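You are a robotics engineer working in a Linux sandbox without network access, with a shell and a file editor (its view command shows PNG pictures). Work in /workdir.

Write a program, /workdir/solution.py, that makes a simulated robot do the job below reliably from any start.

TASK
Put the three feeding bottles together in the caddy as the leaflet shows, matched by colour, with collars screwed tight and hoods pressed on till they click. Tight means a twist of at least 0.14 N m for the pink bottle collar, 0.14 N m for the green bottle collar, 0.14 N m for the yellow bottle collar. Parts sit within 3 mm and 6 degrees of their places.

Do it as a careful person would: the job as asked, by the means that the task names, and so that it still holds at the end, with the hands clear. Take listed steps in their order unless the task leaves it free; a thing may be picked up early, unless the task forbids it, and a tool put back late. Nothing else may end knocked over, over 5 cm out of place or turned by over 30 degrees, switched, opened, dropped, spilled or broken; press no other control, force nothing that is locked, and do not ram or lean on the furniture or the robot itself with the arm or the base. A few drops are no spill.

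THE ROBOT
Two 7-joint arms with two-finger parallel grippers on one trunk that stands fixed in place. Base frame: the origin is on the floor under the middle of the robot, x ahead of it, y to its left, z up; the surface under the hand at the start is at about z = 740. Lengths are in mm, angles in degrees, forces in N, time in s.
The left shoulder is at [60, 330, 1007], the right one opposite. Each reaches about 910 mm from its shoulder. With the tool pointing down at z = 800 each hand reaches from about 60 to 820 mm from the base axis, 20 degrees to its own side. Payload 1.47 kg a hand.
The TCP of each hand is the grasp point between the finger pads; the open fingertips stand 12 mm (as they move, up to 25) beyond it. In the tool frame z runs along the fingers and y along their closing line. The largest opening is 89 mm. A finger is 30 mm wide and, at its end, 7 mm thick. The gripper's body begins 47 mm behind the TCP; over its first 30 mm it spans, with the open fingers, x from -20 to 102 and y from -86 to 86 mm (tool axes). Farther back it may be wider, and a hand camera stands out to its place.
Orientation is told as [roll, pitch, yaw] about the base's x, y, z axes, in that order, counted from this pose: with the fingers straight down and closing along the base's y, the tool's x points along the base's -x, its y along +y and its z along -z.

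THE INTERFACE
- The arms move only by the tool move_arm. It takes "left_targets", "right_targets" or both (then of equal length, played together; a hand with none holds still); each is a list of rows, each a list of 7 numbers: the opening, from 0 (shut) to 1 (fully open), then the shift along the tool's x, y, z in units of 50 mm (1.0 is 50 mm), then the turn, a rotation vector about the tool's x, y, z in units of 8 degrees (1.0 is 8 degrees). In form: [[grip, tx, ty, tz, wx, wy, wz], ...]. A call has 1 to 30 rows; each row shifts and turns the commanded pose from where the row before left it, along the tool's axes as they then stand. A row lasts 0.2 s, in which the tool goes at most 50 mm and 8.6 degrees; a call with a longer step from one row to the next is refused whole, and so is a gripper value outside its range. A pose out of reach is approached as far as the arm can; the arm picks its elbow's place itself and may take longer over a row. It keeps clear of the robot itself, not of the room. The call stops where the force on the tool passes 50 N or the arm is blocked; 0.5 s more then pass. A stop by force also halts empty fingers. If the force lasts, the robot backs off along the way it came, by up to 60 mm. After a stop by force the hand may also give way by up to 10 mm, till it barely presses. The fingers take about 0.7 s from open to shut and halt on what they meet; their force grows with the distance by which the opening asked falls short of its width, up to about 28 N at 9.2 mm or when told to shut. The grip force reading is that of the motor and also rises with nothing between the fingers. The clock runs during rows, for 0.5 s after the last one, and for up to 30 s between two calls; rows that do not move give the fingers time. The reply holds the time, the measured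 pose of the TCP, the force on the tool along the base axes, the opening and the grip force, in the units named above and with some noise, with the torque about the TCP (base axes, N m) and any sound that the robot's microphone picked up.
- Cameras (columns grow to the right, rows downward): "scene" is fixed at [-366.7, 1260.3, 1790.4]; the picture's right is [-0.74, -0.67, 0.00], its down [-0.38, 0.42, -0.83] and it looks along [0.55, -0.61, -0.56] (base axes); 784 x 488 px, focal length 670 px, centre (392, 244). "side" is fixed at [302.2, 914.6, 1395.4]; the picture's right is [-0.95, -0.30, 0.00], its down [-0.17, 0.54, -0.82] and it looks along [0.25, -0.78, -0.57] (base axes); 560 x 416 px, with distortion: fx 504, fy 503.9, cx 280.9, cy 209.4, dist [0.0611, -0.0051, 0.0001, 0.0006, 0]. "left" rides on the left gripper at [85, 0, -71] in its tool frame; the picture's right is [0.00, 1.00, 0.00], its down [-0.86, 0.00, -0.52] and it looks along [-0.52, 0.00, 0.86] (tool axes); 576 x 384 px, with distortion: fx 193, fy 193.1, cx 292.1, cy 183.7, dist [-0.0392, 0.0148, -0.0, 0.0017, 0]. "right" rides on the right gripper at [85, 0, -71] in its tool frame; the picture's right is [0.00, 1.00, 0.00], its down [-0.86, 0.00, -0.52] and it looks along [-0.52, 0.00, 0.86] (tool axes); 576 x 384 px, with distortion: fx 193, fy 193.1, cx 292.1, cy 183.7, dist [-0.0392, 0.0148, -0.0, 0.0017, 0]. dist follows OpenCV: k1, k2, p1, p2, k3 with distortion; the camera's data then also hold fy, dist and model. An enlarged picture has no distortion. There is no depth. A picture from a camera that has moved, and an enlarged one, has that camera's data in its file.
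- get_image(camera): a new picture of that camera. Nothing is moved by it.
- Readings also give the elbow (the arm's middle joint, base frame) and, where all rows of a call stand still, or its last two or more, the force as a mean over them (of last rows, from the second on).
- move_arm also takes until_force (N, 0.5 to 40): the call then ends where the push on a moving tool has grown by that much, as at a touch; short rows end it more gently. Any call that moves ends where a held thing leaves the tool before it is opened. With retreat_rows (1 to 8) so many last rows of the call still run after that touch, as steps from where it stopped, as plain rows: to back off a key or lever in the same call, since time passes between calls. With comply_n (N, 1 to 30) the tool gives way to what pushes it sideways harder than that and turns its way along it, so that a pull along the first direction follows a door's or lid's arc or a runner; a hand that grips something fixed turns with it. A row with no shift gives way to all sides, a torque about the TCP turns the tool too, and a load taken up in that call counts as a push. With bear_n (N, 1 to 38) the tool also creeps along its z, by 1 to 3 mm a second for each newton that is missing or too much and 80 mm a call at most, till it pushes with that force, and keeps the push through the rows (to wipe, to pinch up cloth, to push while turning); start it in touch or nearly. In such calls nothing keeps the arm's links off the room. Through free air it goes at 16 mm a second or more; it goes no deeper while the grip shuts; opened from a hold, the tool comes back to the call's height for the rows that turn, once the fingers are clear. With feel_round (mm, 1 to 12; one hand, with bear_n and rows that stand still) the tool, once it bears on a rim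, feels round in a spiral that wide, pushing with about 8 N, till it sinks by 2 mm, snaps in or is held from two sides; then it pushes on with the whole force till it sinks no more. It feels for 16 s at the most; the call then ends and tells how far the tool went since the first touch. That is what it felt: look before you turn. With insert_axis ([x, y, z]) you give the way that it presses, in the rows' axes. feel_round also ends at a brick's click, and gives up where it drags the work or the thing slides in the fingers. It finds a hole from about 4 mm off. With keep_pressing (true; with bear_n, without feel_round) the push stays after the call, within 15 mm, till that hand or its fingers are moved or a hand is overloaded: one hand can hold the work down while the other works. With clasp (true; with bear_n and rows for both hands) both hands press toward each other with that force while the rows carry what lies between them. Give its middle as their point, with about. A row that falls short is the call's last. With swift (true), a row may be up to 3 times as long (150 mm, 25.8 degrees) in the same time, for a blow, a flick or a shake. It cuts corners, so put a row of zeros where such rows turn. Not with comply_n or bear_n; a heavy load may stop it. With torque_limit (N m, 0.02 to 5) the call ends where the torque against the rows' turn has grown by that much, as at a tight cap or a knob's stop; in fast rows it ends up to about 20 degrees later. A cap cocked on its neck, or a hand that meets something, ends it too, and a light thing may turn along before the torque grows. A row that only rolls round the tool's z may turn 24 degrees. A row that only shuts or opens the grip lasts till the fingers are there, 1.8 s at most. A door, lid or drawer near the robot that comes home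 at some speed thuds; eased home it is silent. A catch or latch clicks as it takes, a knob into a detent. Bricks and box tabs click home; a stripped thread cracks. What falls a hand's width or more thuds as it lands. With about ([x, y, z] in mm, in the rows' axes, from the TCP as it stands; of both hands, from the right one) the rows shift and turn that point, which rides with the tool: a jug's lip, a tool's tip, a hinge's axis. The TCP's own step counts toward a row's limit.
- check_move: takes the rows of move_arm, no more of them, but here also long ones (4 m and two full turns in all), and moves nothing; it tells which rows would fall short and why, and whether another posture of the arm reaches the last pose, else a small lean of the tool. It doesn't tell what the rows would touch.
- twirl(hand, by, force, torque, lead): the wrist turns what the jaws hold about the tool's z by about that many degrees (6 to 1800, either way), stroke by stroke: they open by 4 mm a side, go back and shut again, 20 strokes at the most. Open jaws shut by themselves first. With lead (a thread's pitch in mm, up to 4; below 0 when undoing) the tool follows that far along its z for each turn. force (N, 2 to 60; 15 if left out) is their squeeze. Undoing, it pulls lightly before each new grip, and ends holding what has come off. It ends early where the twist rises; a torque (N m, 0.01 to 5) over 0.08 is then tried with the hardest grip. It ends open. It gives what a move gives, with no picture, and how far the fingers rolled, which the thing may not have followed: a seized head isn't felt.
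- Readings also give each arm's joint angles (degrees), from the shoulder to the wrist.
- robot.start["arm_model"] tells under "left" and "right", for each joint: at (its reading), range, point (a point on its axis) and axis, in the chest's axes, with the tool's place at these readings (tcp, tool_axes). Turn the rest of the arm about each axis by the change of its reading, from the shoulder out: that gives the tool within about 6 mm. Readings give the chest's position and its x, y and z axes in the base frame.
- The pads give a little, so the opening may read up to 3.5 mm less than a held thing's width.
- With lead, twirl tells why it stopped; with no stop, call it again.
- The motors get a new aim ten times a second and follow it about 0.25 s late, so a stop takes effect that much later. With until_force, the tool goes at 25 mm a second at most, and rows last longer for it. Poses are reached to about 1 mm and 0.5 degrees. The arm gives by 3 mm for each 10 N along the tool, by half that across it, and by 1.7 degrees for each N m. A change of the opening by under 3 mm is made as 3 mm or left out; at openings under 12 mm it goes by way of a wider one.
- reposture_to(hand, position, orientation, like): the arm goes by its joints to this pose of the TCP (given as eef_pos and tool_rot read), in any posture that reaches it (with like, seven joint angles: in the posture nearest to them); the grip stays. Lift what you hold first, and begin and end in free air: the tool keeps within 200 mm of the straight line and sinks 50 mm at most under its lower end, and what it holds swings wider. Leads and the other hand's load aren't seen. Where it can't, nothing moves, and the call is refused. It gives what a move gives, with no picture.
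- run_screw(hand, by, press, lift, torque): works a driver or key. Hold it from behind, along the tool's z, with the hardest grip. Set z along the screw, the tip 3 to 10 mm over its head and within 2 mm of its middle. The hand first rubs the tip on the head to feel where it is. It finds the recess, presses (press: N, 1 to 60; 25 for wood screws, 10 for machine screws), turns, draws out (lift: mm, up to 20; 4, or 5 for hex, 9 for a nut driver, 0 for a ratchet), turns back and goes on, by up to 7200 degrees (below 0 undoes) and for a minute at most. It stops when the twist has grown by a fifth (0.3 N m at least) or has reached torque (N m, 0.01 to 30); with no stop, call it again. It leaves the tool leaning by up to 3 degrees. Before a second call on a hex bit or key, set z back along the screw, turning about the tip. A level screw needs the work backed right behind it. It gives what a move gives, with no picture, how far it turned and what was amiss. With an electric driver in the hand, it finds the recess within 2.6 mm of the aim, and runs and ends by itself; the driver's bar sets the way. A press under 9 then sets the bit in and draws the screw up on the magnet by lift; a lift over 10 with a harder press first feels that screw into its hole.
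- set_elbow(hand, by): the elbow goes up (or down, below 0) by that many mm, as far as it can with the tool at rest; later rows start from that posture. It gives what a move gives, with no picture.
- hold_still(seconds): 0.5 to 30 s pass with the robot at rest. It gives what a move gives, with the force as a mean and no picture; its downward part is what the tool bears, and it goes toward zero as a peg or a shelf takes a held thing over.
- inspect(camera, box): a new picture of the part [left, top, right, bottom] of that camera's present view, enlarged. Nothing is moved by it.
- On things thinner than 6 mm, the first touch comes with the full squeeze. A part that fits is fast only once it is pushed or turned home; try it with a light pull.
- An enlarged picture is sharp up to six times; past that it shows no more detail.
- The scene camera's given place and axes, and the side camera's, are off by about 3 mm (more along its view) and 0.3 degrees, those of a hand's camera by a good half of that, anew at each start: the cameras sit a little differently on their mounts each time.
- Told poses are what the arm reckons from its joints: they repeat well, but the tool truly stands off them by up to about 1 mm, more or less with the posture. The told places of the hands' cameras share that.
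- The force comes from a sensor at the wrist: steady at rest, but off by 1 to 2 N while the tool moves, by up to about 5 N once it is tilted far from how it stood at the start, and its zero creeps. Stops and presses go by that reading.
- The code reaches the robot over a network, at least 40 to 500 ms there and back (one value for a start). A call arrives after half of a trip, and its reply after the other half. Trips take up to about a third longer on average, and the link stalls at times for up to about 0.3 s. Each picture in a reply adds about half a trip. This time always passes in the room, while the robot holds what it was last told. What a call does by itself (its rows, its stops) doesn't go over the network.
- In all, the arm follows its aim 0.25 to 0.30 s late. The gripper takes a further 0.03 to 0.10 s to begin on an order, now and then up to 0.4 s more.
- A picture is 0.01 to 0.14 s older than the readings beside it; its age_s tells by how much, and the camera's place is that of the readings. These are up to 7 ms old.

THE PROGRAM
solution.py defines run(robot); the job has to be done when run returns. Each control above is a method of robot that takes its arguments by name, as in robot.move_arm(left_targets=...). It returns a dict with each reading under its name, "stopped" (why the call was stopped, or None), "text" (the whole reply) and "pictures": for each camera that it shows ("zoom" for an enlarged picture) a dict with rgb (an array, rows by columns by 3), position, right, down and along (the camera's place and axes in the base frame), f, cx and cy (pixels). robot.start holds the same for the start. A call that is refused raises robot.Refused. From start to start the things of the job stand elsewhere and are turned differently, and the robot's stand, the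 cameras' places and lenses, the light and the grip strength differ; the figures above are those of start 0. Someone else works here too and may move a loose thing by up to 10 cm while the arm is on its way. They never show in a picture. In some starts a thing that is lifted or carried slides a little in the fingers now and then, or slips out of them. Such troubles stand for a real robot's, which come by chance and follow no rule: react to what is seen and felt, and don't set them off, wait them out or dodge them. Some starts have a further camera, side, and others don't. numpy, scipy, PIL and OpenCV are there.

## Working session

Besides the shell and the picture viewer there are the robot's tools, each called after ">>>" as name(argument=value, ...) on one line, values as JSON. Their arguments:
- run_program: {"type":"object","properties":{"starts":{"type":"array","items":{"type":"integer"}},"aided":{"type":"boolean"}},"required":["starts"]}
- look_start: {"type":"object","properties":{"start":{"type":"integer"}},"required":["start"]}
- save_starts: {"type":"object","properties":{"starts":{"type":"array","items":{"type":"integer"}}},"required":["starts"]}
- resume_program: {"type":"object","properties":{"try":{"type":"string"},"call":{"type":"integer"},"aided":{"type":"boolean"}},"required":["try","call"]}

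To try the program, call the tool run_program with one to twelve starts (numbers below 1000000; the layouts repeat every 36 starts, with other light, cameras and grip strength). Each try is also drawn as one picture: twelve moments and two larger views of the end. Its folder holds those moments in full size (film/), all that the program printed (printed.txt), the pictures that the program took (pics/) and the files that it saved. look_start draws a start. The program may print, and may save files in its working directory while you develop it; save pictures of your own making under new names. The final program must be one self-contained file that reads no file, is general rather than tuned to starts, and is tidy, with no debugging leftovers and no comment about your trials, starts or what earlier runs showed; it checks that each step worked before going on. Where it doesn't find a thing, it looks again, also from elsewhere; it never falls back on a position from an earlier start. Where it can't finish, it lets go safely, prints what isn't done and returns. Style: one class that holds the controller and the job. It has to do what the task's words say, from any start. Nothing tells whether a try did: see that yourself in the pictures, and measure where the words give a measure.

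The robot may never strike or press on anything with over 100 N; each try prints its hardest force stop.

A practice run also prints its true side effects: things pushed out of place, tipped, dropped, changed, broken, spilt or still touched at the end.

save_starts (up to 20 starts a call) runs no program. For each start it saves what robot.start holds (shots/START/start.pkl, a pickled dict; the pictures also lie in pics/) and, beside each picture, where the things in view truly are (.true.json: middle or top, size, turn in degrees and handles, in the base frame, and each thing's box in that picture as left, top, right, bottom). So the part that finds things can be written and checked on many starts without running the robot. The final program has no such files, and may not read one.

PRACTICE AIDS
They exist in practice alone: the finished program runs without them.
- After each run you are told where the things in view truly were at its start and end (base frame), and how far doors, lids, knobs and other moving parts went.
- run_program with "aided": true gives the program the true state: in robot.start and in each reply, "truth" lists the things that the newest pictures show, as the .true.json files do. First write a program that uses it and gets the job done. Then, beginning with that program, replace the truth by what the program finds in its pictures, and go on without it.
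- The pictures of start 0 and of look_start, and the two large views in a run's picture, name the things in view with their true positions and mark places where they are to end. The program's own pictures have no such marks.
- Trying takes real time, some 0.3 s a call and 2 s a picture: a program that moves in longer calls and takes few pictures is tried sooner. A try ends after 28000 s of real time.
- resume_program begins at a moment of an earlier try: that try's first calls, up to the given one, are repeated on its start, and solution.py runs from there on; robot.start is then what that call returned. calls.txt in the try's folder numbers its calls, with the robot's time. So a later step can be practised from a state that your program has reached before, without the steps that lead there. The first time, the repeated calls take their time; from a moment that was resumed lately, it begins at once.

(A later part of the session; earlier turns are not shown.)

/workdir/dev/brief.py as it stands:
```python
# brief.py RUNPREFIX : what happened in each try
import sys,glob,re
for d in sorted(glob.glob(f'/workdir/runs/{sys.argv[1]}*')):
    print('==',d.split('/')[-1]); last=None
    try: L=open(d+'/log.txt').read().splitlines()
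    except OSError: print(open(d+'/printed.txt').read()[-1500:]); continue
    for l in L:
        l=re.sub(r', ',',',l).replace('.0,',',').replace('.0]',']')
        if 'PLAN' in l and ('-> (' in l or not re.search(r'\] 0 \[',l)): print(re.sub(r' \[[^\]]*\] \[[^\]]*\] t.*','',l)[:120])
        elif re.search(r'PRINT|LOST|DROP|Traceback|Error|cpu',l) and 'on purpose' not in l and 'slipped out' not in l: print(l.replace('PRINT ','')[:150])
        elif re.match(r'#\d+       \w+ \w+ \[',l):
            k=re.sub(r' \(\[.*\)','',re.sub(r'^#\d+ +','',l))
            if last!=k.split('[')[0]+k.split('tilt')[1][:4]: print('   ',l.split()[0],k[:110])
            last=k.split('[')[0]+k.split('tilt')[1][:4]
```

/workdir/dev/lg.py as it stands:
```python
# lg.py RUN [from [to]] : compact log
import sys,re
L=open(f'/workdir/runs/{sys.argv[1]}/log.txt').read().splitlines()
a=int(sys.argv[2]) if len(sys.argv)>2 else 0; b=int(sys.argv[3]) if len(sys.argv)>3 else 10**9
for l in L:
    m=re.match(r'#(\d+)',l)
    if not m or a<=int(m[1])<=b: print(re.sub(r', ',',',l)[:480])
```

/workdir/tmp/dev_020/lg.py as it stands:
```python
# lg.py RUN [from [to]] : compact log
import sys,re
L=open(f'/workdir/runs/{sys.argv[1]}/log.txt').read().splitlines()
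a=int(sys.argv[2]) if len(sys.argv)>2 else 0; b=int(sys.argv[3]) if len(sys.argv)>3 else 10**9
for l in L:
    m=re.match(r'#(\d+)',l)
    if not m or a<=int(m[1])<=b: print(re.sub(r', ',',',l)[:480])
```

>>> run_program(starts=[3,31,5,8,12,16,24,29], aided=true)

```text
start 3: the program ran to its end; ended at 900 s after 382 calls; force stops 0; side effects: none; picture: runs/022_start3/film.png
truly, at the start (base frame, mm): bottle caddy middle [601.0, 10.0, 755.0], turned -95.0 degrees; pink feeding bottle middle [721.0, 370.0, 800.0], turned -79.0 degrees; vent tube middle [457.0, 19.0, 773.0], turned 103.0 degrees; teat middle [519.0, -383.0, 761.0], turned -110.0 degrees; green feeding bottle middle [795.0, 123.0, 800.0], turned -43.0 degrees; vent tube middle [757.0, -180.0, 753.0], turned -92.0 degrees; teat middle [599.0, -427.0, 761.0], turned -172.0 degrees; yellow feeding bottle middle [703.0, 217.0, 800.0], turned 95.0 degrees; vent tube middle [714.0, 101.0, 773.0], turned 114.0 degrees; teat middle [785.0, -306.0, 761.0], turned -156.0 degrees; pink bottle collar middle [467.0, -264.0, 750.0], turned -76.0 degrees; pink bottle hood middle [637.0, 326.0, 765.0], turned -5.0 degrees; green bottle collar middle [581.0, -302.0, 750.0], turned -67.0 degrees; green bottle hood middle [562.0, 206.0, 765.0], turned 141.0 degrees; yellow bottle collar middle [459.0, -123.0, 750.0], turned 21.0 degrees; yellow bottle hood middle [450.0, 180.0, 765.0], turned 112.0 degrees
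truly, at the end (base frame, mm): bottle caddy middle [601.0, 10.0, 755.0], turned -95.0 degrees; pink feeding bottle middle [608.0, 105.0, 806.0], turned -104.0 degrees; vent tube middle [457.0, 19.0, 773.0], turned 103.0 degrees; teat middle [519.0, -383.0, 761.0], turned -110.0 degrees; green feeding bottle middle [1047.0, 439.0, 766.0], turned -149.0 degrees; vent tube middle [757.0, -180.0, 753.0], turned -92.0 degrees; teat middle [599.0, -427.0, 761.0], turned -172.0 degrees; yellow feeding bottle middle [592.0, -86.0, 806.0], turned 67.0 degrees; vent tube middle [706.0, 82.0, 753.0], turned 119.0 degrees; teat middle [785.0, -306.0, 761.0], turned -156.0 degrees; pink bottle collar middle [467.0, -264.0, 750.0], turned -76.0 degrees; pink bottle hood middle [637.0, 326.0, 765.0], turned -5.0 degrees; green bottle collar middle [581.0, -302.0, 750.0], turned -67.0 degrees; green bottle hood middle [562.0, 206.0, 765.0], turned 141.0 degrees; yellow bottle collar middle [459.0, -123.0, 750.0], turned 21.0 degrees; yellow bottle hood middle [450.0, 180.0, 765.0], turned 112.0 degrees
Setback: dropped on purpose
Setback: no bottle is in sight and within reach
Setback: no bottle is in sight and within reach
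Setback: no bottle is in sight and within reach
Setback: no bottle is in sight and within reach
Setback: no bottle is in sight and within reach
Setback: no bottle is in sight and within reach
Setback: no bottle is in sight and within reach
Setback: no bottle is in sight and within reach
Setback: no bottle is in sight and within reach
Setback: no bottle is in sight and within reach
Setback: no bottle is in sight and within reach
Setback: no bottle is in sight and within reach
Setback: no bottle is in sight and within reach
Setback: no bottle is in sight and within reach
Not done: the green bottle, the tube of the pink bottle, the tube of the green bottle, the tube of the yellow bottle, the teat of the pink bottle, the teat of the green bottle, the teat of the yellow bottle, the collar of the pink bottle, the collar of the green bottle, the collar of the yellow bottle, the hood of the pink bottle, the hood of the green bottle, the hood of the yellow bottle

start 31: the program ran to its end; ended at 1461 s after 972 calls; force stops 0; side effects: none; picture: runs/022_start31/film.png
truly, at the start (base frame, mm): bottle caddy middle [595.0, 106.0, 755.0], turned -86.0 degrees; pink feeding bottle middle [814.0, 449.0, 800.0], turned 78.0 degrees; vent tube middle [714.0, 13.0, 753.0], turned 7.0 degrees; teat middle [586.0, -346.0, 761.0], turned -110.0 degrees; green feeding bottle middle [736.0, 205.0, 800.0], turned 165.0 degrees; vent tube middle [727.0, -173.0, 780.0], turned 52.0 degrees; teat middle [444.0, -299.0, 761.0], turned 93.0 degrees; yellow feeding bottle middle [696.0, 362.0, 800.0], turned -164.0 degrees; vent tube middle [700.0, 61.0, 773.0], turned -84.0 degrees; teat middle [626.0, -115.0, 761.0], turned -154.0 degrees; pink bottle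 collar middle [524.0, -157.0, 750.0], turned -41.0 degrees; pink bottle hood middle [657.0, 454.0, 765.0], turned -143.0 degrees; green bottle collar middle [434.0, -225.0, 750.0], turned -69.0 degrees; green bottle hood middle [593.0, 328.0, 765.0], turned -132.0 degrees; yellow bottle collar middle [449.0, -37.0, 750.0], turned -134.0 degrees; yellow bottle hood middle [460.0, 302.0, 765.0], turned 82.0 degrees
truly, at the end (base frame, mm): bottle caddy middle [597.0, 105.0, 755.0], turned -86.0 degrees; pink feeding bottle middle [591.0, 200.0, 806.0], turned 43.0 degrees; vent tube middle [605.0, 10.0, 850.0], turned -121.0 degrees; teat middle [598.0, 105.0, 890.0], turned -100.0 degrees; green feeding bottle middle [598.0, 105.0, 806.0], turned -171.0 degrees; vent tube middle [598.0, 105.0, 850.0], turned 39.0 degrees; teat middle [605.0, 10.0, 890.0], turned 108.0 degrees; yellow feeding bottle middle [604.0, 10.0, 806.0], turned 151.0 degrees; vent tube middle [590.0, 200.0, 850.0], turned -87.0 degrees; teat middle [590.0, 200.0, 890.0], turned -138.0 degrees; pink bottle collar middle [591.0, 200.0, 865.0], turned -20.0 degrees; pink bottle hood middle [591.0, 200.0, 893.0], turned -174.0 degrees; green bottle collar middle [598.0, 105.0, 865.0], turned -55.0 degrees; green bottle hood middle [827.0, 59.0, 766.0], turned 170.0 degrees; yellow bottle collar middle [604.0, 10.0, 865.0], turned -152.0 degrees; yellow bottle hood middle [604.0, 10.0, 893.0], turned 51.0 degrees
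Setback: a part has slipped out of the fingers
Setback: the fingers have not got the tube
Setback: dropped on purpose
Setback: the hood of the green bottle does not sit right
Setback: no hood is in sight and within reach
Setback: no hood is in sight and within reach
Setback: no hood is in sight and within reach
Setback: no hood is in sight and within reach
Setback: no hood is in sight and within reach
Setback: no hood is in sight and within reach
Setback: the right arm has been stopped (stopped in row 5 (right hand): the arm was blocked (hand on something outside); the commanded pose is now the measured one)
Setback: no hood is in sight and within reach
Setback: no hood is in sight and within reach
Setback: no hood is in sight and within reach
Setback: no hood is in sight and within reach
Setback: no hood is in sight and within reach
Setback: no hood is in sight and within reach
Not done: the hood of the green bottle

start 5: the program ran to its end; ended at 1894 s after 1156 calls; force stops 0; side effects: none; picture: runs/022_start5/film.png
truly, at the start (base frame, mm): bottle caddy middle [614.0, 142.0, 755.0], turned -92.0 degrees; pink feeding bottle middle [733.0, 463.0, 800.0], turned -83.0 degrees; vent tube middle [518.0, 253.0, 773.0], turned 52.0 degrees; teat middle [583.0, -53.0, 761.0], turned -123.0 degrees; green feeding bottle middle [727.0, 246.0, 800.0], turned 147.0 degrees; vent tube middle [700.0, 35.0, 780.0], turned -18.0 degrees; teat middle [547.0, -161.0, 761.0], turned 54.0 degrees; yellow feeding bottle middle [790.0, 369.0, 800.0], turned -93.0 degrees; vent tube middle [768.0, 118.0, 773.0], turned 116.0 degrees; teat middle [778.0, -215.0, 761.0], turned 2.0 degrees; pink bottle collar middle [489.0, -16.0, 750.0], turned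 165.0 degrees; pink bottle hood middle [475.0, 474.0, 765.0], turned -93.0 degrees; green bottle collar middle [427.0, -276.0, 750.0], turned 127.0 degrees; green bottle hood middle [581.0, 379.0, 765.0], turned 51.0 degrees; yellow bottle collar middle [460.0, 101.0, 750.0], turned 41.0 degrees; yellow bottle hood middle [453.0, 350.0, 765.0], turned -147.0 degrees
truly, at the end (base frame, mm): bottle caddy middle [615.0, 142.0, 755.0], turned -92.0 degrees; pink feeding bottle middle [619.0, 236.0, 806.0], turned -133.0 degrees; vent tube middle [518.0, 253.0, 773.0], turned 52.0 degrees; teat middle [583.0, -53.0, 761.0], turned -123.0 degrees; green feeding bottle middle [615.0, 142.0, 806.0], turned 136.0 degrees; vent tube middle [700.0, 35.0, 780.0], turned -18.0 degrees; teat middle [547.0, -161.0, 761.0], turned 54.0 degrees; yellow feeding bottle middle [747.0, 426.0, 766.0], turned 94.0 degrees; vent tube middle [768.0, 118.0, 773.0], turned 116.0 degrees; teat middle [778.0, -215.0, 761.0], turned 2.0 degrees; pink bottle collar middle [489.0, -16.0, 750.0], turned 165.0 degrees; pink bottle hood middle [475.0, 474.0, 765.0], turned -93.0 degrees; green bottle collar middle [427.0, -276.0, 750.0], turned 127.0 degrees; green bottle hood middle [581.0, 379.0, 765.0], turned 51.0 degrees; yellow bottle collar middle [460.0, 101.0, 750.0], turned 41.0 degrees; yellow bottle hood middle [453.0, 350.0, 765.0], turned -147.0 degrees
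Setback: dropped on purpose
Setback: the yellow bottle does not go in
Setback: the yellow bottle does not go in
Setback: the yellow bottle does not go in
Setback: the yellow bottle does not go in
Setback: the yellow bottle does not go in
Setback: the yellow bottle does not go in
Setback: the yellow bottle does not go in
Setback: the yellow bottle does not go in
Setback: a ring is not where it was
Setback: the yellow bottle does not go in
Setback: the yellow bottle does not go in
Setback: a ring is not where it was
Setback: the yellow bottle does not go in
Not done: the yellow bottle, the tube of the pink bottle, the tube of the green bottle, the tube of the yellow bottle, the teat of the pink bottle, the teat of the green bottle, the teat of the yellow bottle, the collar of the pink bottle, the collar of the green bottle, the collar of the yellow bottle, the hood of the pink bottle, the hood of the green bottle, the hood of the yellow bottle

start 8: the program ran to its end; ended at 1407 s after 798 calls; force stops 0; side effects: none; picture: runs/022_start8/film.png
truly, at the start (base frame, mm): bottle caddy middle [588.0, -13.0, 755.0], turned 13.0 degrees; pink feeding bottle middle [720.0, 328.0, 800.0], turned 169.0 degrees; vent tube middle [809.0, -39.0, 773.0], turned -117.0 degrees; teat middle [668.0, -198.0, 761.0], turned -92.0 degrees; green feeding bottle middle [700.0, 109.0, 800.0], turned 150.0 degrees; vent tube middle [478.0, -457.0, 773.0], turned -29.0 degrees; teat middle [466.0, -126.0, 761.0], turned 92.0 degrees; yellow feeding bottle middle [785.0, 150.0, 800.0], turned -101.0 degrees; vent tube middle [846.0, -221.0, 773.0], turned 125.0 degrees; teat middle [775.0, -381.0, 761.0], turned 88.0 degrees; pink bottle collar middle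 [620.0, -325.0, 750.0], turned -136.0 degrees; pink bottle hood middle [572.0, 345.0, 765.0], turned 47.0 degrees; green bottle collar middle [506.0, -341.0, 750.0], turned -38.0 degrees; green bottle hood middle [539.0, 169.0, 765.0], turned 156.0 degrees; yellow bottle collar middle [561.0, -164.0, 750.0], turned 175.0 degrees; yellow bottle hood middle [480.0, 279.0, 765.0], turned 146.0 degrees
truly, at the end (base frame, mm): bottle caddy middle [592.0, -11.0, 755.0], turned 13.0 degrees; pink feeding bottle middle [500.0, -33.0, 806.0], turned 109.0 degrees; vent tube middle [500.0, -34.0, 850.0], turned -120.0 degrees; teat middle [500.0, -33.0, 890.0], turned -95.0 degrees; green feeding bottle middle [592.0, -12.0, 806.0], turned 122.0 degrees; vent tube middle [592.0, -11.0, 850.0], turned -9.0 degrees; teat middle [592.0, -12.0, 890.0], turned 121.0 degrees; yellow feeding bottle middle [685.0, 11.0, 806.0], turned -136.0 degrees; vent tube middle [686.0, 11.0, 850.0], turned -6.0 degrees; teat middle [685.0, 11.0, 890.0], turned 59.0 degrees; pink bottle collar middle [500.0, -33.0, 865.0], turned -123.0 degrees; pink bottle hood middle [500.0, -33.0, 893.0], turned 31.0 degrees; green bottle collar middle [592.0, -12.0, 865.0], turned -20.0 degrees; green bottle hood middle [592.0, -12.0, 893.0], turned 141.0 degrees; yellow bottle collar middle [685.0, 11.0, 865.0], turned 126.0 degrees; yellow bottle hood middle [685.0, 11.0, 893.0], turned 126.0 degrees
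Setback: dropped on purpose
Setback: dropped on purpose
Setback: dropped on purpose
All three bottles are put together.

start 12: the program ran to its end; ended at 1201 s after 650 calls; force stops 0; side effects: none; picture: runs/022_start12/film.png
truly, at the start (base frame, mm): bottle caddy middle [480.0, 150.0, 755.0], turned -90.0 degrees; pink feeding bottle middle [577.0, 442.0, 800.0], turned -95.0 degrees; vent tube middle [580.0, 111.0, 773.0], turned -43.0 degrees; teat middle [659.0, -228.0, 761.0], turned -148.0 degrees; green feeding bottle middle [598.0, 248.0, 800.0], turned -171.0 degrees; vent tube middle [354.0, -34.0, 773.0], turned 94.0 degrees; teat middle [757.0, -60.0, 761.0], turned 88.0 degrees; yellow feeding bottle middle [679.0, 332.0, 800.0], turned -21.0 degrees; vent tube middle [500.0, -214.0, 773.0], turned -20.0 degrees; teat middle [671.0, -60.0, 761.0], turned -48.0 degrees; pink bottle collar middle [328.0, -126.0, 750.0], turned -148.0 degrees; pink bottle hood middle [470.0, 461.0, 765.0], turned -175.0 degrees; green bottle collar middle [420.0, -248.0, 750.0], turned -44.0 degrees; green bottle hood middle [425.0, 338.0, 765.0], turned -17.0 degrees; yellow bottle collar middle [508.0, -54.0, 750.0], turned -77.0 degrees; yellow bottle hood middle [332.0, 423.0, 765.0], turned 171.0 degrees
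truly, at the end (base frame, mm): bottle caddy middle [480.0, 150.0, 755.0], turned -90.0 degrees; pink feeding bottle middle [479.0, 245.0, 806.0], turned -149.0 degrees; vent tube middle [479.0, 245.0, 850.0], turned -28.0 degrees; teat middle [479.0, 244.0, 890.0], turned -124.0 degrees; green feeding bottle middle [480.0, 151.0, 806.0], turned 175.0 degrees; vent tube middle [479.0, 151.0, 850.0], turned -122.0 degrees; teat middle [798.0, -95.0, 751.0], turned 71.0 degrees; yellow feeding bottle middle [480.0, 55.0, 806.0], turned -54.0 degrees; vent tube middle [479.0, 56.0, 850.0], turned 6.0 degrees; teat middle [479.0, 57.0, 890.0], turned -25.0 degrees; pink bottle collar middle [328.0, -126.0, 750.0], turned -148.0 degrees; pink bottle hood middle [470.0, 461.0, 765.0], turned -175.0 degrees; green bottle collar middle [420.0, -248.0, 750.0], turned -44.0 degrees; green bottle hood middle [425.0, 338.0, 765.0], turned -17.0 degrees; yellow bottle collar middle [508.0, -54.0, 750.0], turned -77.0 degrees; yellow bottle hood middle [332.0, 423.0, 765.0], turned 171.0 degrees
Setback: dropped on purpose
Setback: a tube is not where it was
Setback: dropped on purpose
Setback: a part has slipped out of the fingers
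Setback: no teat is in sight and within reach
Setback: no teat is in sight and within reach
Setback: no teat is in sight and within reach
Setback: no teat is in sight and within reach
Setback: no teat is in sight and within reach
Setback: no teat is in sight and within reach
Setback: no teat is in sight and within reach
Setback: no teat is in sight and within reach
Setback: no teat is in sight and within reach
Setback: no teat is in sight and within reach
Setback: no teat is in sight and within reach
Setback: no teat is in sight and within reach
Setback: no teat is in sight and within reach
Setback: no teat is in sight and within reach
Setback: no teat is in sight and within reach
Not done: the teat of the green bottle, the collar of the pink bottle, the collar of the green bottle, the collar of the yellow bottle, the hood of the pink bottle, the hood of the green bottle, the hood of the yellow bottle

start 16: the program ran to its end; ended at 818 s after 451 calls; force stops 0; side effects: bot vent2 on the floor; picture: runs/022_start16/film.png
truly, at the start (base frame, mm): bottle caddy middle [538.0, 112.0, 755.0], turned -93.0 degrees; pink feeding bottle middle [747.0, 440.0, 800.0], turned 121.0 degrees; vent tube middle [649.0, 166.0, 773.0], turned 136.0 degrees; teat middle [443.0, 246.0, 761.0], turned 112.0 degrees; green feeding bottle middle [644.0, 313.0, 800.0], turned 7.0 degrees; vent tube middle [429.0, 95.0, 773.0], turned -1.0 degrees; teat middle [486.0, -165.0, 761.0], turned 12.0 degrees; yellow feeding bottle middle [654.0, 416.0, 800.0], turned 18.0 degrees; vent tube middle [545.0, -68.0, 773.0], turned -121.0 degrees; teat middle [732.0, -128.0, 761.0], turned 110.0 degrees; pink bottle collar middle [410.0, -152.0, 750.0], turned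 -58.0 degrees; pink bottle hood middle [546.0, 493.0, 765.0], turned 110.0 degrees; green bottle collar middle [486.0, -301.0, 750.0], turned -174.0 degrees; green bottle hood middle [507.0, 407.0, 765.0], turned 0.0 degrees; yellow bottle collar middle [446.0, -6.0, 750.0], turned -85.0 degrees; yellow bottle hood middle [386.0, 318.0, 765.0], turned -5.0 degrees
truly, at the end (base frame, mm): bottle caddy middle [538.0, 112.0, 755.0], turned -93.0 degrees; pink feeding bottle middle [544.0, 207.0, 806.0], turned 79.0 degrees; vent tube middle [545.0, 206.0, 850.0], turned 138.0 degrees; teat middle [443.0, 246.0, 761.0], turned 112.0 degrees; green feeding bottle middle [539.0, 113.0, 806.0], turned -46.0 degrees; vent tube middle [534.0, 18.0, 850.0], turned -13.0 degrees; teat middle [486.0, -165.0, 761.0], turned 12.0 degrees; yellow feeding bottle middle [533.0, 18.0, 806.0], turned 7.0 degrees; vent tube middle [-117.0, 440.0, 13.0], turned -31.0 degrees; teat middle [732.0, -128.0, 761.0], turned 110.0 degrees; pink bottle collar middle [410.0, -152.0, 750.0], turned -58.0 degrees; pink bottle hood middle [546.0, 493.0, 765.0], turned 110.0 degrees; green bottle collar middle [486.0, -301.0, 750.0], turned -174.0 degrees; green bottle hood middle [507.0, 407.0, 765.0], turned 0.0 degrees; yellow bottle collar middle [446.0, -6.0, 750.0], turned -85.0 degrees; yellow bottle hood middle [386.0, 318.0, 765.0], turned -5.0 degrees
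Setback: a part has slipped out of the fingers
Setback: dropped on purpose
Setback: no tube is in sight and within reach
Setback: no tube is in sight and within reach
Setback: no tube is in sight and within reach
Setback: no tube is in sight and within reach
Setback: no tube is in sight and within reach
Setback: no tube is in sight and within reach
Setback: no tube is in sight and within reach
Setback: no tube is in sight and within reach
Setback: no tube is in sight and within reach
Setback: no tube is in sight and within reach
Setback: no tube is in sight and within reach
Setback: no tube is in sight and within reach
Setback: no tube is in sight and within reach
Not done: the tube of the green bottle, the teat of the pink bottle, the teat of the green bottle, the teat of the yellow bottle, the collar of the pink bottle, the collar of the green bottle, the collar of the yellow bottle, the hood of the pink bottle, the hood of the green bottle, the hood of the yellow bottle

start 24: the program ran to its end; ended at 1605 s after 908 calls; force stops 8, the hardest at 122 N; side effects: bot hood yellow on the floor; bot yellow is still touched; picture: runs/022_start24/film.png
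truly, at the start (base frame, mm): bottle caddy middle [485.0, -73.0, 755.0], turned -90.0 degrees; pink feeding bottle middle [521.0, 351.0, 800.0], turned -71.0 degrees; vent tube middle [430.0, -266.0, 773.0], turned -44.0 degrees; teat middle [598.0, -56.0, 761.0], turned -9.0 degrees; green feeding bottle middle [530.0, 132.0, 800.0], turned -21.0 degrees; vent tube middle [681.0, -354.0, 773.0], turned 166.0 degrees; teat middle [671.0, -184.0, 761.0], turned -39.0 degrees; yellow feeding bottle middle [630.0, 254.0, 800.0], turned 43.0 degrees; vent tube middle [313.0, -213.0, 773.0], turned 96.0 degrees; teat middle [382.0, -177.0, 761.0], turned -29.0 degrees; pink bottle collar middle [350.0, -336.0, 750.0], turned 59.0 degrees; pink bottle hood middle [631.0, 121.0, 765.0], turned -90.0 degrees; green bottle collar middle [495.0, -439.0, 750.0], turned -120.0 degrees; green bottle hood middle [358.0, 101.0, 765.0], turned 30.0 degrees; yellow bottle collar middle [373.0, -84.0, 750.0], turned 14.0 degrees; yellow bottle hood middle [332.0, 301.0, 765.0], turned 117.0 degrees
truly, at the end (base frame, mm): bottle caddy middle [488.0, -59.0, 755.0], turned -92.0 degrees; pink feeding bottle middle [491.0, 37.0, 806.0], turned 84.0 degrees; vent tube middle [491.0, 37.0, 850.0], turned -9.0 degrees; teat middle [572.0, 127.0, 759.0], turned -13.0 degrees; green feeding bottle middle [488.0, -60.0, 806.0], turned -103.0 degrees; vent tube middle [579.0, 114.0, 795.0], turned 166.0 degrees; teat middle [491.0, 37.0, 890.0], turned -33.0 degrees; yellow feeding bottle middle [588.0, 100.0, 835.0], turned 13.0 degrees; vent tube middle [487.0, -60.0, 850.0], turned 41.0 degrees; teat middle [488.0, -60.0, 890.0], turned -103.0 degrees; pink bottle collar middle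 [491.0, 37.0, 865.0], turned 79.0 degrees; pink bottle hood middle [491.0, 37.0, 893.0], turned -110.0 degrees; green bottle collar middle [488.0, -60.0, 865.0], turned -136.0 degrees; green bottle hood middle [488.0, -60.0, 893.0], turned -41.0 degrees; yellow bottle collar middle [577.0, 119.0, 780.0], turned -26.0 degrees; yellow bottle hood middle [-163.0, 1322.0, 26.0], turned -61.0 degrees
Setback: dropped on purpose
Setback: dropped on purpose
Setback: dropped on purpose
Setback: no hood is in sight and within reach
Setback: the collar of the yellow bottle is no longer in its place
Setback: the teat of the yellow bottle is no longer in its place
Setback: the tube of the yellow bottle is no longer in its place
Setback: the yellow bottle is no longer in its place
Setback: the right arm has been stopped (stopped in row 15 (right hand): the force on the tool passed its limit at 65 N (the readings are from after the stop); the commanded pose is now the measured one)
Setback: the right arm has been stopped (stopped in row 4 (right hand): the force on the tool passed its limit at 50 N (the readings are from after the stop); the commanded pose is now the measured one)
Setback: the right arm has been stopped (stopped in row 4 (right hand): the force on the tool passed its limit at 122 N (the readings are from after the stop); the commanded pose is now the measured one)
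Setback: the right arm has been stopped (stopped in row 4 (right hand): the force on the tool passed its limit at 85 N (the readings are from after the stop); the commanded pose is now the measured one)
Setback: the right arm has been stopped (stopped in row 4 (right hand): the force on the tool passed its limit at 69 N (the readings are from after the stop); the commanded pose is now the measured one)
Setback: the right arm has been stopped (stopped in row 4 (right hand): the force on the tool passed its limit at 80 N (the readings are from after the stop); the commanded pose is now the measured one)
Setback: the right arm has been stopped (stopped in row 4 (right hand): the force on the tool passed its limit at 68 N (the readings are from after the stop); the commanded pose is now the measured one)
The hands are not clear: the right arm has been stopped (stopped in row 4 (right hand): the force on the tool passed its limit at 71 N (the readings are from after the stop); the commanded pose is now the measured one)
Not done: the yellow bottle, the tube of the yellow bottle, the teat of the yellow bottle, the collar of the yellow bottle, the hood of the yellow bottle

start 29: the program ran to its end; ended at 1572 s after 768 calls; force stops 0; side effects: none; picture: runs/022_start29/film.png
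truly, at the start (base frame, mm): bottle caddy middle [565.0, 5.0, 755.0], turned -2.0 degrees; pink feeding bottle middle [734.0, 269.0, 800.0], turned 34.0 degrees; vent tube middle [558.0, -293.0, 773.0], turned -5.0 degrees; teat middle [452.0, -372.0, 761.0], turned 56.0 degrees; green feeding bottle middle [522.0, 122.0, 800.0], turned -33.0 degrees; vent tube middle [768.0, -256.0, 773.0], turned 68.0 degrees; teat middle [414.0, -120.0, 761.0], turned 100.0 degrees; yellow feeding bottle middle [615.0, 165.0, 800.0], turned -169.0 degrees; vent tube middle [756.0, -45.0, 773.0], turned 14.0 degrees; teat middle [681.0, -87.0, 761.0], turned -32.0 degrees; pink bottle collar middle [508.0, -150.0, 750.0], turned 147.0 degrees; pink bottle hood middle [716.0, 156.0, 765.0], turned -51.0 degrees; green bottle collar middle [466.0, -274.0, 750.0], turned 14.0 degrees; green bottle hood middle [597.0, 244.0, 765.0], turned -94.0 degrees; yellow bottle collar middle [378.0, -246.0, 750.0], turned -175.0 degrees; yellow bottle hood middle [537.0, 352.0, 765.0], turned 110.0 degrees
truly, at the end (base frame, mm): bottle caddy middle [568.0, 5.0, 755.0], turned -3.0 degrees; pink feeding bottle middle [474.0, 9.0, 806.0], turned -9.0 degrees; vent tube middle [569.0, 5.0, 850.0], turned 4.0 degrees; teat middle [475.0, 9.0, 890.0], turned 97.0 degrees; green feeding bottle middle [569.0, 6.0, 806.0], turned -58.0 degrees; vent tube middle [665.0, 0.0, 850.0], turned -3.0 degrees; teat middle [569.0, 5.0, 890.0], turned 106.0 degrees; yellow feeding bottle middle [664.0, 1.0, 806.0], turned 164.0 degrees; vent tube middle [474.0, 10.0, 850.0], turned 13.0 degrees; teat middle [665.0, 0.0, 890.0], turned -69.0 degrees; pink bottle collar middle [474.0, 9.0, 865.0],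 turned 155.0 degrees; pink bottle hood middle [474.0, 9.0, 893.0], turned -74.0 degrees; green bottle collar middle [569.0, 6.0, 865.0], turned 27.0 degrees; green bottle hood middle [569.0, 6.0, 893.0], turned -72.0 degrees; yellow bottle collar middle [664.0, 1.0, 865.0], turned -159.0 degrees; yellow bottle hood middle [664.0, 1.0, 893.0], turned 100.0 degrees
Setback: dropped on purpose
Setback: dropped on purpose
Setback: dropped on purpose
All three bottles are put together.
```

```bash
cd /workdir && python dev/brief.py 022 | uniq -f1 | cut -c1-150 | grep -v "no .* is in sight" | head -150
```

```text
== 022_start12
#92 DROP tube [340.4,-3.2,904] 24 t 154.90
    #115 tube blue [434,108,788] tilt 128 to -121 ERR [-0.6,0.1,0.3] 128
#155 PLAN tube blue -> ([486,-110,744],73) right -90 143.18 [434,107.5,787.7] 128
#157 Setback: a tube is not where it was
#181 PLAN tube blue -> ([455,-109,744],73) right -82 161.88 [434.3,106.4,787.7] 128
    #216 tube blue [450,-117,744] tilt 72 to -119 ERR [-0.5,1,0.5] 73
#217 PLAN tube blue -> green right 55 34.02 [450.4,-117.4,743.8] 72
#246 DROP teat [669.6,-226.3,911.8] 18 t 430.40
#303 LOST teat foot [755.2,-58.4,938.4] from [755.4,-59,775.5] t 519.20
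    #327 teat yellow [785,-78,759] tilt 109 to -57 ERR [-2.5,0.2,1.1] 108
#650 Not done: the teat of the green bottle,the collar of the pink bottle,the collar of the green bottle,the collar of the yellow bottle,the hood of t
#650 cpu 344.57
== 022_start16
#136 LOST tube foot [545.7,-67.5,912.1] from [544.6,-67.9,820.9] t 214.40
#170 DROP tube [507.1,-56.2,921.7] 27 t 277.30
#451 Not done: the tube of the green bottle,the teat of the pink bottle,the teat of the green bottle,the teat of the yellow bottle,the collar of the p
#451 cpu 237.22
== 022_start24
#33 DROP bottle [516.9,357.9,889.9] 5 t 78.60
    #57 bottle pink [430,417,767] tilt 89 to -34 ERR [31.5,-20,0] 90
#99 PLAN bottle pink -> pink left 55 38.90 [430.5,417.1,767] 89
#102 PLAN bottle pink -> pink left 55 44.24 [499,369.1,767] 89
#154 DROP tube [429.5,-271,911] 4 t 276.20
    #177 tube blue [443,-308,788] tilt 128 to -67 ERR [-0.4,1.5,0.3] 128
#198 PLAN tube blue -> ([473,177,744],73) right 120 73.49 [442.8,-308.2,787.7] 128
    #233 tube blue [472,174,744] tilt 73 to 48 ERR [0.2,0.7,0.5] 73
#234 PLAN tube blue -> pink left 55 27.50 [472.1,173.9,743.8] 73
#666 DROP hood [341.6,293.4,947.7] 25 t 1068.10
    #713 hood yellow [476,-164,838] tilt 22 to 4 ERR [648.3,-1485,835.5] 126
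#714 PLAN hood yellow -> ([466,205,745],11) right 30 46.33 [475.7,-163.7,838.4] 22
    #747 hood yellow [467,218,740] tilt 0 to 0 ERR [630.3,-1104.1,739] 126
#747 Setback: the collar of the yellow bottle is no longer in its place
    #769 collar yellow [469,226,765] tilt 90 to -101 ERR [0.3,1.4,-0.6] 90
    #769 hood yellow [437,148,790] tilt 180 to 45 ERR [599.8,-1173.9,739] 126
#769 Setback: the teat of the yellow bottle is no longer in its place
    #791 collar yellow [469,227,765] tilt 89 to -104 ERR [-0.1,2,-0.6] 90
    #791 hood yellow [435,146,790] tilt 180 to 45 ERR [597.8,-1176.3,739] 126
#791 Setback: the tube of the yellow bottle is no longer in its place
    #811 collar yellow [468,226,765] tilt 89 to -97 ERR [-0.1,1.5,-0.6] 90
    #811 hood yellow [435,147,790] tilt 180 to 45 ERR [598,-1174.9,739] 126
#811 Setback: the yellow bottle is no longer in its place
    #833 bottle yellow [416,109,767] tilt 90 to 64 ERR [0.7,1.6,1] 90
    #833 collar yellow [466,227,765] tilt 89 to -84 ERR [-0.3,2.5,-0.6] 90
#834 PLAN bottle yellow -> ([590,86,767],89) left -90 92.91 [416,108.9,767] 90
    #868 bottle yellow [555,164,767] tilt 89 to -64 ERR [15.5,-32.1,1] 90
    #868 collar yellow [538,204,765] tilt 89 to -73 ERR [0.5,0.8,-0.6] 90
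#869 PLAN bottle yellow -> yellow right -46 60.02 [554.7,163.6,767] 89
#886 Setback: the right arm has been stopped (stopped in row 15 (right hand): the force on the tool passed its limit at 65 N (the readings are from af
#890 Setback: the right arm has been stopped (stopped in row 4 (right hand): the force on the tool passed its limit at 50 N (the readings are from aft
#893 Setback: the right arm has been stopped (stopped in row 4 (right hand): the force on the tool passed its limit at 122 N (the readings are from af
#896 Setback: the right arm has been stopped (stopped in row 4 (right hand): the force on the tool passed its limit at 85 N (the readings are from aft
#899 Setback: the right arm has been stopped (stopped in row 4 (right hand): the force on the tool passed its limit at 69 N (the readings are from aft
#902 Setback: the right arm has been stopped (stopped in row 4 (right hand): the force on the tool passed its limit at 80 N (the readings are from aft
#905 Setback: the right arm has been stopped (stopped in row 4 (right hand): the force on the tool passed its limit at 68 N (the readings are from aft
#908 The hands are not clear: the right arm has been stopped (stopped in row 4 (right hand): the force on the tool passed its limit at 71 N (the readi
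#908 Not done: the yellow bottle,the tube of the yellow bottle,the teat of the yellow bottle,the collar of the yellow bottle,the hood of the yellow bo
#908 cpu 440.12
== 022_start29
#114 DROP tube [753.9,-274.2,912.1] 13 t 236.00
    #139 tube blue [746,-254,788] tilt 127 to 158 ERR [-1,-0.7,0.3] 128
#158 PLAN tube blue -> ([552,-198,744],73) right -90 71.34 [746.3,-254.4,787.7] 127
    #194 tube blue [554,-208,744] tilt 73 to -104 ERR [-1.1,-1.4,0.5] 73
#195 PLAN tube blue -> yellow right 55 25.33 [553.7,-207.6,743.8] 73
#353 DROP collar [456.3,-273.1,941.5] 22 t 734.80
#544 DROP hood [599.9,236.2,941.8] 16 t 1150.60
    #568 hood green [565,310,790] tilt 180 to 45
#636 PLAN hood green -> ([520,-244,766],89) right -120 126.44 [564.5,309.7,790] 180
    #674 hood green [499,-273,740] tilt 0 to 0 ERR [1,1,0] 90
#678 PLAN hood green -> ([487,-185,751],24) right 55 80.89 [513,-254.1,765.8] 89
#768 All three bottles are put together.
#768 cpu 141.61
== 022_start3
    #24 tube blue [726,-177,744] tilt 73 to -5 ERR [0.5,-0.2,0.5] 73
#76 DROP bottle [786.3,127.4,895.5] 5 t 134.80
    #104 bottle green [1035,459,767] tilt 89 to -58 ERR [18.9,-31.7,1] 90
    #104 tube blue [721,110,744] tilt 72 to -118 ERR [-0.3,-0.2,0.5] 73
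    #104 tube blue [726,-179,744] tilt 73 to -2 ERR [0.4,-0.4,0.5] 73
    #125 tube blue [721,110,744] tilt 72 to -118 ERR [-0.2,-0.4,0.5] 73
    #125 tube blue [725,-178,744] tilt 73 to -3 ERR [0.2,-0.3,0.5] 73
    #125 bottle green [1033,459,767] tilt 90 to -57 ERR [18.5,-30.8,1] 90
    #146 tube blue [721,110,744] tilt 72 to -118 ERR [-0.5,-0.5,0.5] 73
    #146 bottle green [1034,460,767] tilt 90 to -59 ERR [17.8,-31.5,1] 90
    #146 tube blue [725,-177,744] tilt 73 to -5 ERR [-0,-0,0.5] 73
    #167 tube blue [721,110,744] tilt 72 to -118 ERR [-0.3,-0.2,0.5] 73
    #167 tube blue [726,-176,744] tilt 73 to -6 ERR [0.4,-0,0.5] 73
    #167 bottle green [1033,459,767] tilt 90 to -57 ERR [17.8,-31.3,1] 90
    #189 tube blue [720,110,744] tilt 72 to -117 ERR [-0.9,-0.3,0.5] 73
    #189 tube blue [725,-178,744] tilt 73 to -4 ERR [-0.2,-0.4,0.5] 73
    #189 bottle green [1035,459,767] tilt 89 to -60 ERR [18.1,-32.1,1] 90
    #210 tube blue [721,109,744] tilt 72 to -118 ERR [-0.2,-0.5,0.5] 73
    #210 bottle green [1034,459,767] tilt 89 to -59 ERR [17.7,-32.2,1] 90
    #210 tube blue [725,-177,744] tilt 73 to -5 ERR [0.1,0.2,0.5] 73
    #231 tube blue [721,110,744] tilt 72 to -118 ERR [-0.6,0.1,0.5] 73
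    #231 tube blue [726,-176,744] tilt 73 to -5 ERR [0.4,0.5,0.5] 73
    #231 bottle green [1034,460,767] tilt 90 to -59 ERR [18,-30.6,1] 90
    #253 tube blue [721,109,744] tilt 72 to -118 ERR [-0.5,-0.6,0.5] 73
    #253 tube blue [725,-178,744] tilt 73 to -4 ERR [-0,-0.1,0.5] 73
    #253 bottle green [1034,459,767] tilt 90 to -58 ERR [18.6,-31.6,1] 90
    #273 tube blue [721,110,744] tilt 72 to -118 ERR [-0.4,-0.3,0.5] 73
    #273 bottle green [1033,459,767] tilt 90 to -58 ERR [17.8,-31.6,1] 90
    #273 tube blue [726,-177,744] tilt 73 to -5 ERR [0.3,-0,0.5] 73
    #295 tube blue [720,109,744] tilt 72 to -118 ERR [-0.7,-0.6,0.5] 73
    #295 tube blue [725,-177,744] tilt 73 to -5 ERR [-0.2,-0.4,0.5] 73
    #295 bottle green [1036,460,767] tilt 89 to -59 ERR [19.3,-31.3,1] 90
    #316 tube blue [721,110,744] tilt 72 to -118 ERR [-0.3,0.4,0.5] 73
    #316 bottle green [1033,459,767] tilt 89 to -58 ERR [17.7,-31.4,1] 90
    #316 tube blue [725,-178,744] tilt 73 to -4 ERR [0,-0.1,0.5] 73
    #337 bottle green [1034,460,767] tilt 89 to -60 ERR [16.9,-31.9,1] 90
    #337 tube blue [721,109,744] tilt 72 to -119 ERR [-0.2,-0.3,0.5] 73
    #337 tube blue [726,-176,744] tilt 73 to -6 ERR [0.2,0,0.5] 73
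    #359 tube blue [721,110,744] tilt 72 to -117 ERR [-0.3,-0.3,0.5] 73
    #359 tube blue [726,-177,744] tilt 73 to -5 ERR [0.4,0.2,0.5] 73
    #359 bottle green [1033,459,767] tilt 89 to -58 ERR [18.3,-31,1] 90
    #380 tube blue [721,110,744] tilt 72 to -118 ERR [-0.2,-0.3,0.5] 73
    #380 bottle green [1031,459,767] tilt 90 to -55 ERR [18.2,-30.3,1] 90
    #380 tube blue [725,-178,744] tilt 73 to -3 ERR [0.2,-0.5,0.5] 73
#382 Not done: the green bottle,the tube of the pink bottle,the tube of the green bottle,the tube of the yellow bottle,the teat of the pink bottle,the
#382 cpu 395.19
== 022_start31
    #24 tube blue [723,-176,746] tilt 4 to 42 ERR [-2.5,-1.4,-1.1] 2
    #24 tube blue [713,-19,744] tilt 73 to 92 ERR [-2.8,-0.7,0.5] 73
#53 LOST bottle foot [736,204.7,895.2] from [737.4,203.7,829.2] t 105.20
    #75 tube blue [725,-174,745] tilt 0 to 15 ERR [-1.4,-0.6,-1.5] 2
    #75 bottle green [782,112,767] tilt 90 to 118 ERR [-18.3,30.8,0] 90
    #75 tube blue [713,-20,744] tilt 73 to 92 ERR [-2.9,-0.8,0.5] 73
#97 PLAN bottle green -> green left 55 40.65 [781.8,111.8,767] 90
#100 PLAN bottle green -> ([710,259,767],89) left 110 97.60 [741.6,185.2,767] 89
    #133 tube blue [727,-174,740] tilt 0 to 0 ERR [0.4,-0.7,-6.8] 2
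    #133 bottle green [706,344,767] tilt 89 to -90 ERR [-1.6,-36.2,0] 90
    #133 tube blue [713,-20,744] tilt 73 to 93 ERR [-2.8,-1.2,0.5] 73
#134 PLAN bottle green -> green left 73 60.36 [705.7,344.3,767] 89
#137 PLAN bottle green -> green left -55 54.37 [705.5,261.1,767] 90
#175 PLAN tube blue -> yellow left 55 28.48 [713,-20,743.8] 73
#245 Setback: the fingers have not got the tube
    #268 tube blue [723,-175,746] tilt 4 to 25 ERR [-1.5,-1.3,-1.3] 3
#269 PLAN tube blue -> green right 22 19.17 [723.3,-175.3,745.5] 4
#642 DROP hood [596.7,328.3,945.7] 7 t 1003.50
    #665 hood green [745,347,740] tilt 0 to 0 ERR [-4.5,2.3,-1] 119
#686 Setback: the hood of the green bottle does not sit right
    #707 hood green [846,71,776] tilt 119 to -145 ERR [0.5,-0.2,-2.3] 119
    #729 hood green [850,70,766] tilt 89 to -155 ERR [0.1,0.8,-0.2] 119
    #772 hood green [831,61,740] tilt 0 to 0 ERR [4.5,2.3,-1] 119
    #793 hood green [847,68,779] tilt 122 to -155 ERR [0.8,-0.1,-0.5] 119
    #814 hood green [832,61,740] tilt 0 to 0 ERR [5.3,1.5,-1] 119
    #835 hood green [845,72,777] tilt 121 to -145 ERR [0.1,0.7,-2.1] 119
#836 PLAN hood green -> ([561,-170,766],90) right -73 153.88 [844.6,71.8,777.1] 121
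#841 Setback: the right arm has been stopped (stopped in row 5 (right hand): the arm was blocked (hand on something outside); the commanded pose is no
    #864 hood green [846,69,780] tilt 124 to -150 ERR [0.7,-0.6,-0] 119
    #886 hood green [831,61,740] tilt 0 to 0 ERR [4.2,2.2,-1] 119
```

```bash
cd /workdir && python dev/lg.py 022_start5 70 215 | grep -v -E "rack|leaf|reposture|now|survey bottle" | cut -c1-200 | awk '/touch/{n++; if(n%7!=1) next} {print}' | head -50; python dev/lg.py 022_start12 303 350 | grep -v -E "reposture|now" | cut -c1-220 | head -20
```

```text
#70 width 53.50 27.80 [0.2,0.8,-0.6]
#72    >> ['left hand out of reach,approached as far as the arm can: row 3 (row 3: the arm is stretched; short by 0.0 mm and 6.0 degrees)']
#72 DROP bottle [780.4,381.2,895.8] 10 t 122.70
#73    >> ['heard: thud']
#73 PRINT Setback: dropped on purpose
#74    >> ['left hand out of reach,approached as far as the arm can: row 1 (row 1: the arm is stretched; short by 37.0 mm and 0.0 degrees)']
#76    >> ['left hand out of reach,approached as far as the arm can: row 1 (row 1: the arm is stretched; short by 38.0 mm and 0.0 degrees)']
#99 SURVEY t 158.50 13 of 13
#99       tube blue [701.0,30.0,746.0] tilt 5 to 105 ([(0.85,0),(0.12,73),(0.44,128),(0.5,180)],0.91,5) ERR [0.6,-2.1,-1.2] 2
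#99       bottle yellow [716.0,462.0,767.0] tilt 89 to -51 ([(0.43,0),(0.81,89)],0.82,90) ERR [23.2,-28.0,0.0] 90
#99   survey ring yellow [610.4,46.2,770.0] d 1.66 0.72 7640 ERR [-0.3,-0.9,0.0] 0
#100 PLAN bottle yellow -> ([780.0,397.0,767.0],90) left -90 80.33 [716.2,462.1,767.0] 89 [11.7,9.4,128.9] [0.0,-0.0,5.3] t 158.50
#102   rests bottle 89 -51 0.83 [(0.22,0,0),(0.83,90,-52)] (array([ 22.45,-27.65,  0.  ]),90)
#102   pick bottle yellow [716.5,463.3,767.0] d 0.82 0.83 2298 ERR [22.6,-27.5,0.0] 90
#106   pick bottle yellow [717.1,463.1,767.0] d 0.59 0.83 4587 ERR [23.2,-27.7,0.0] 90
#107 width 54.10 28.20 [0.7,-0.3,-0.7]
#135 SURVEY t 241.20 13 of 13
#135       tube blue [701.0,31.0,746.0] tilt 3 to 98 ([(0.84,0),(0.4,73),(0.49,127),(0.49,180)],0.92,3) ERR [0.3,-1.5,-1.3] 2
#135       bottle yellow [782.0,391.0,767.0] tilt 89 to -175 ([(0.46,0),(0.82,89)],0.82,91) ERR [-34.2,-4.3,0.0] 90
#135   survey ring yellow [610.4,46.2,770.0] d 1.69 0.73 7742 ERR [-0.3,-0.9,0.0] 0
#136 PLAN bottle yellow -> yellow left -46 34.45 [782.0,390.8,767.0] 89 [43.8,3.8,4.9] [38.7,24.9,-147.3] t 241.20
#138   rests bottle 89 -175 0.80 [(0.05,0,0),(0.81,90,5)] (array([2.06,0.48,0.  ]),90)
#138   pick bottle yellow [781.2,392.4,767.0] d 1.82 0.80 1984 ERR [-35.1,-2.7,0.0] 90
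#142   pick bottle yellow [780.7,392.0,767.0] d 0.61 0.78 4036 ERR [-35.5,-3.2,0.0] 90
#143 width 52.50 28.10 [-0.1,-0.8,-0.6]
#146   held bottle d [1.9,1.2,-2.0] tilt 3.65 0.72 0.79 2127 o 52.50 ERR [-0.3,-0.6,36.1] 180
#146   place ring yellow [610.4,47.8,770.0] d 1.47 0.71 758 ERR [-0.3,0.7,0.0] 0
#151   held bottle d [1.7,1.1,-2.1] tilt 2.94 0.72 0.80 2116 o 52.50 ERR [-0.2,0.1,37.0] 180
#156 touch [1.1,0.8,35.2] [0.1,-0.1,0.0]
#177 touch [2.3,2.1,34.6] [0.0,-0.1,0.5]
#198 touch [0.7,0.4,34.4] [0.2,0.1,0.0]
#198 PRINT Setback: the yellow bottle does not go in
#303 LOST teat foot [755.2,-58.4,938.4] from [755.4,-59.0,775.5] t 519.20
#303 PRINT Setback: a part has slipped out of the fingers
#327 rack 0.60 [602.0,-68.0,0.0] 0
#327 leaf 0.71 [746.0,240.0,0.0] -2
#327 SURVEY t 555.70 8 of 8
#327       teat yellow [785.0,-78.0,759.0] tilt 109 to -57 ([(0.75,0),(0.8,109)],0.83,110) ERR [-2.5,0.2,1.1] 108
#327   survey tube blue [478.9,244.9,817.0] d 0.96 0.87 4387 ERR [-1.1,-0.1,0.2] 0
#327   survey tube blue [477.8,151.9,817.0] d 0.96 0.86 4304 ERR [-1.2,0.9,0.2] 0
#327   survey teat yellow [479.0,57.2,869.5] d 1.64 0.89 4576 ERR [0.0,0.2,0.5] 0
#328 PLAN teat yellow -> pink right 55 56.13 [770.3,-119.4,740.0] 0 [26.2,48.3,61.5] [32.4,44.5,53.9] t 555.70
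#330   pick teat yellow [768.8,-121.7,740.0] d 2.70 0.96 1075 ERR [-1.2,0.3,0.0] 0
#334   pick teat yellow [768.9,-120.7,740.0] d 0.94 0.94 881 ERR [-1.1,1.3,0.0] 0
#335 width 23.20 8.30 [0.1,1.0,0.2]
#337    >> ['right hand out of reach,approached as far as the arm can: row 12 (row 12: joint 1 at its end (1 is at the shoulder); short by 7.0 mm and 0.0 degrees)']
#338   held teat d [0.0,0.0,-6.5] tilt 0.42 0.74 0.75 869 o 23.20 ERR [-0.7,0.0,-0.0] 0
#338   place tube blue [478.7,245.7,817.0] d 0.70 0.95 1225 ERR [-1.3,0.7,0.2] 0
#343   held teat d [0.0,0.0,-2.3] tilt 0.42 0.77 0.78 810 o 23.20 ERR [0.1,0.5,-0.2] 0
#344 touch [-0.1,0.1,12.3] [0.3,-0.5,-0.3]
#347 touch [1.4,0.8,9.7] [-0.1,-0.1,-0.2]
#350   place teat yellow [477.9,244.8,869.5] d 1.17 0.94 997 ERR [-1.1,0.8,0.5] 0
```

```bash
cd /workdir && python dev/lg.py 022_start31 665 690 | grep -E "rests|pick|width|held|touch|place" | cut -c1-200; python dev/looks.py 022_start5 102 138 022_start31 99 136 668 022_start29 677
```

```text
#668   pick hood green [745.5,344.5,740.0] d 2.91 0.87 2237 ERR [-3.5,-0.5,-1.0] 119
#672   pick hood green [739.2,346.3,740.0] d 6.56 0.88 2530 ERR [-9.8,1.3,-1.0] 119
#674 width 52.50 15.40 [-7.1,1.4,0.1]
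#677   held hood d [0.0,0.0,1.5] tilt 0.10 0.89 0.90 2412 o 52.50 ERR [-8.6,6.7,0.2] 118
#677   place collar green [595.5,105.8,855.0] d 1.89 0.92 721 ERR [-0.5,0.8,0.0] 0
#682   held hood d [0.0,0.0,3.9] tilt 0.10 0.79 0.81 2447 o 47.90 ERR [-14.0,5.2,-15.1] 144
#683 touch [0.9,-0.6,-4.2] [0.6,-0.4,0.5]
#686   place hood green [616.1,96.8,869.0] d 22.51 0.43 2249 ERR [-210.9,37.8,128.0] 119
```

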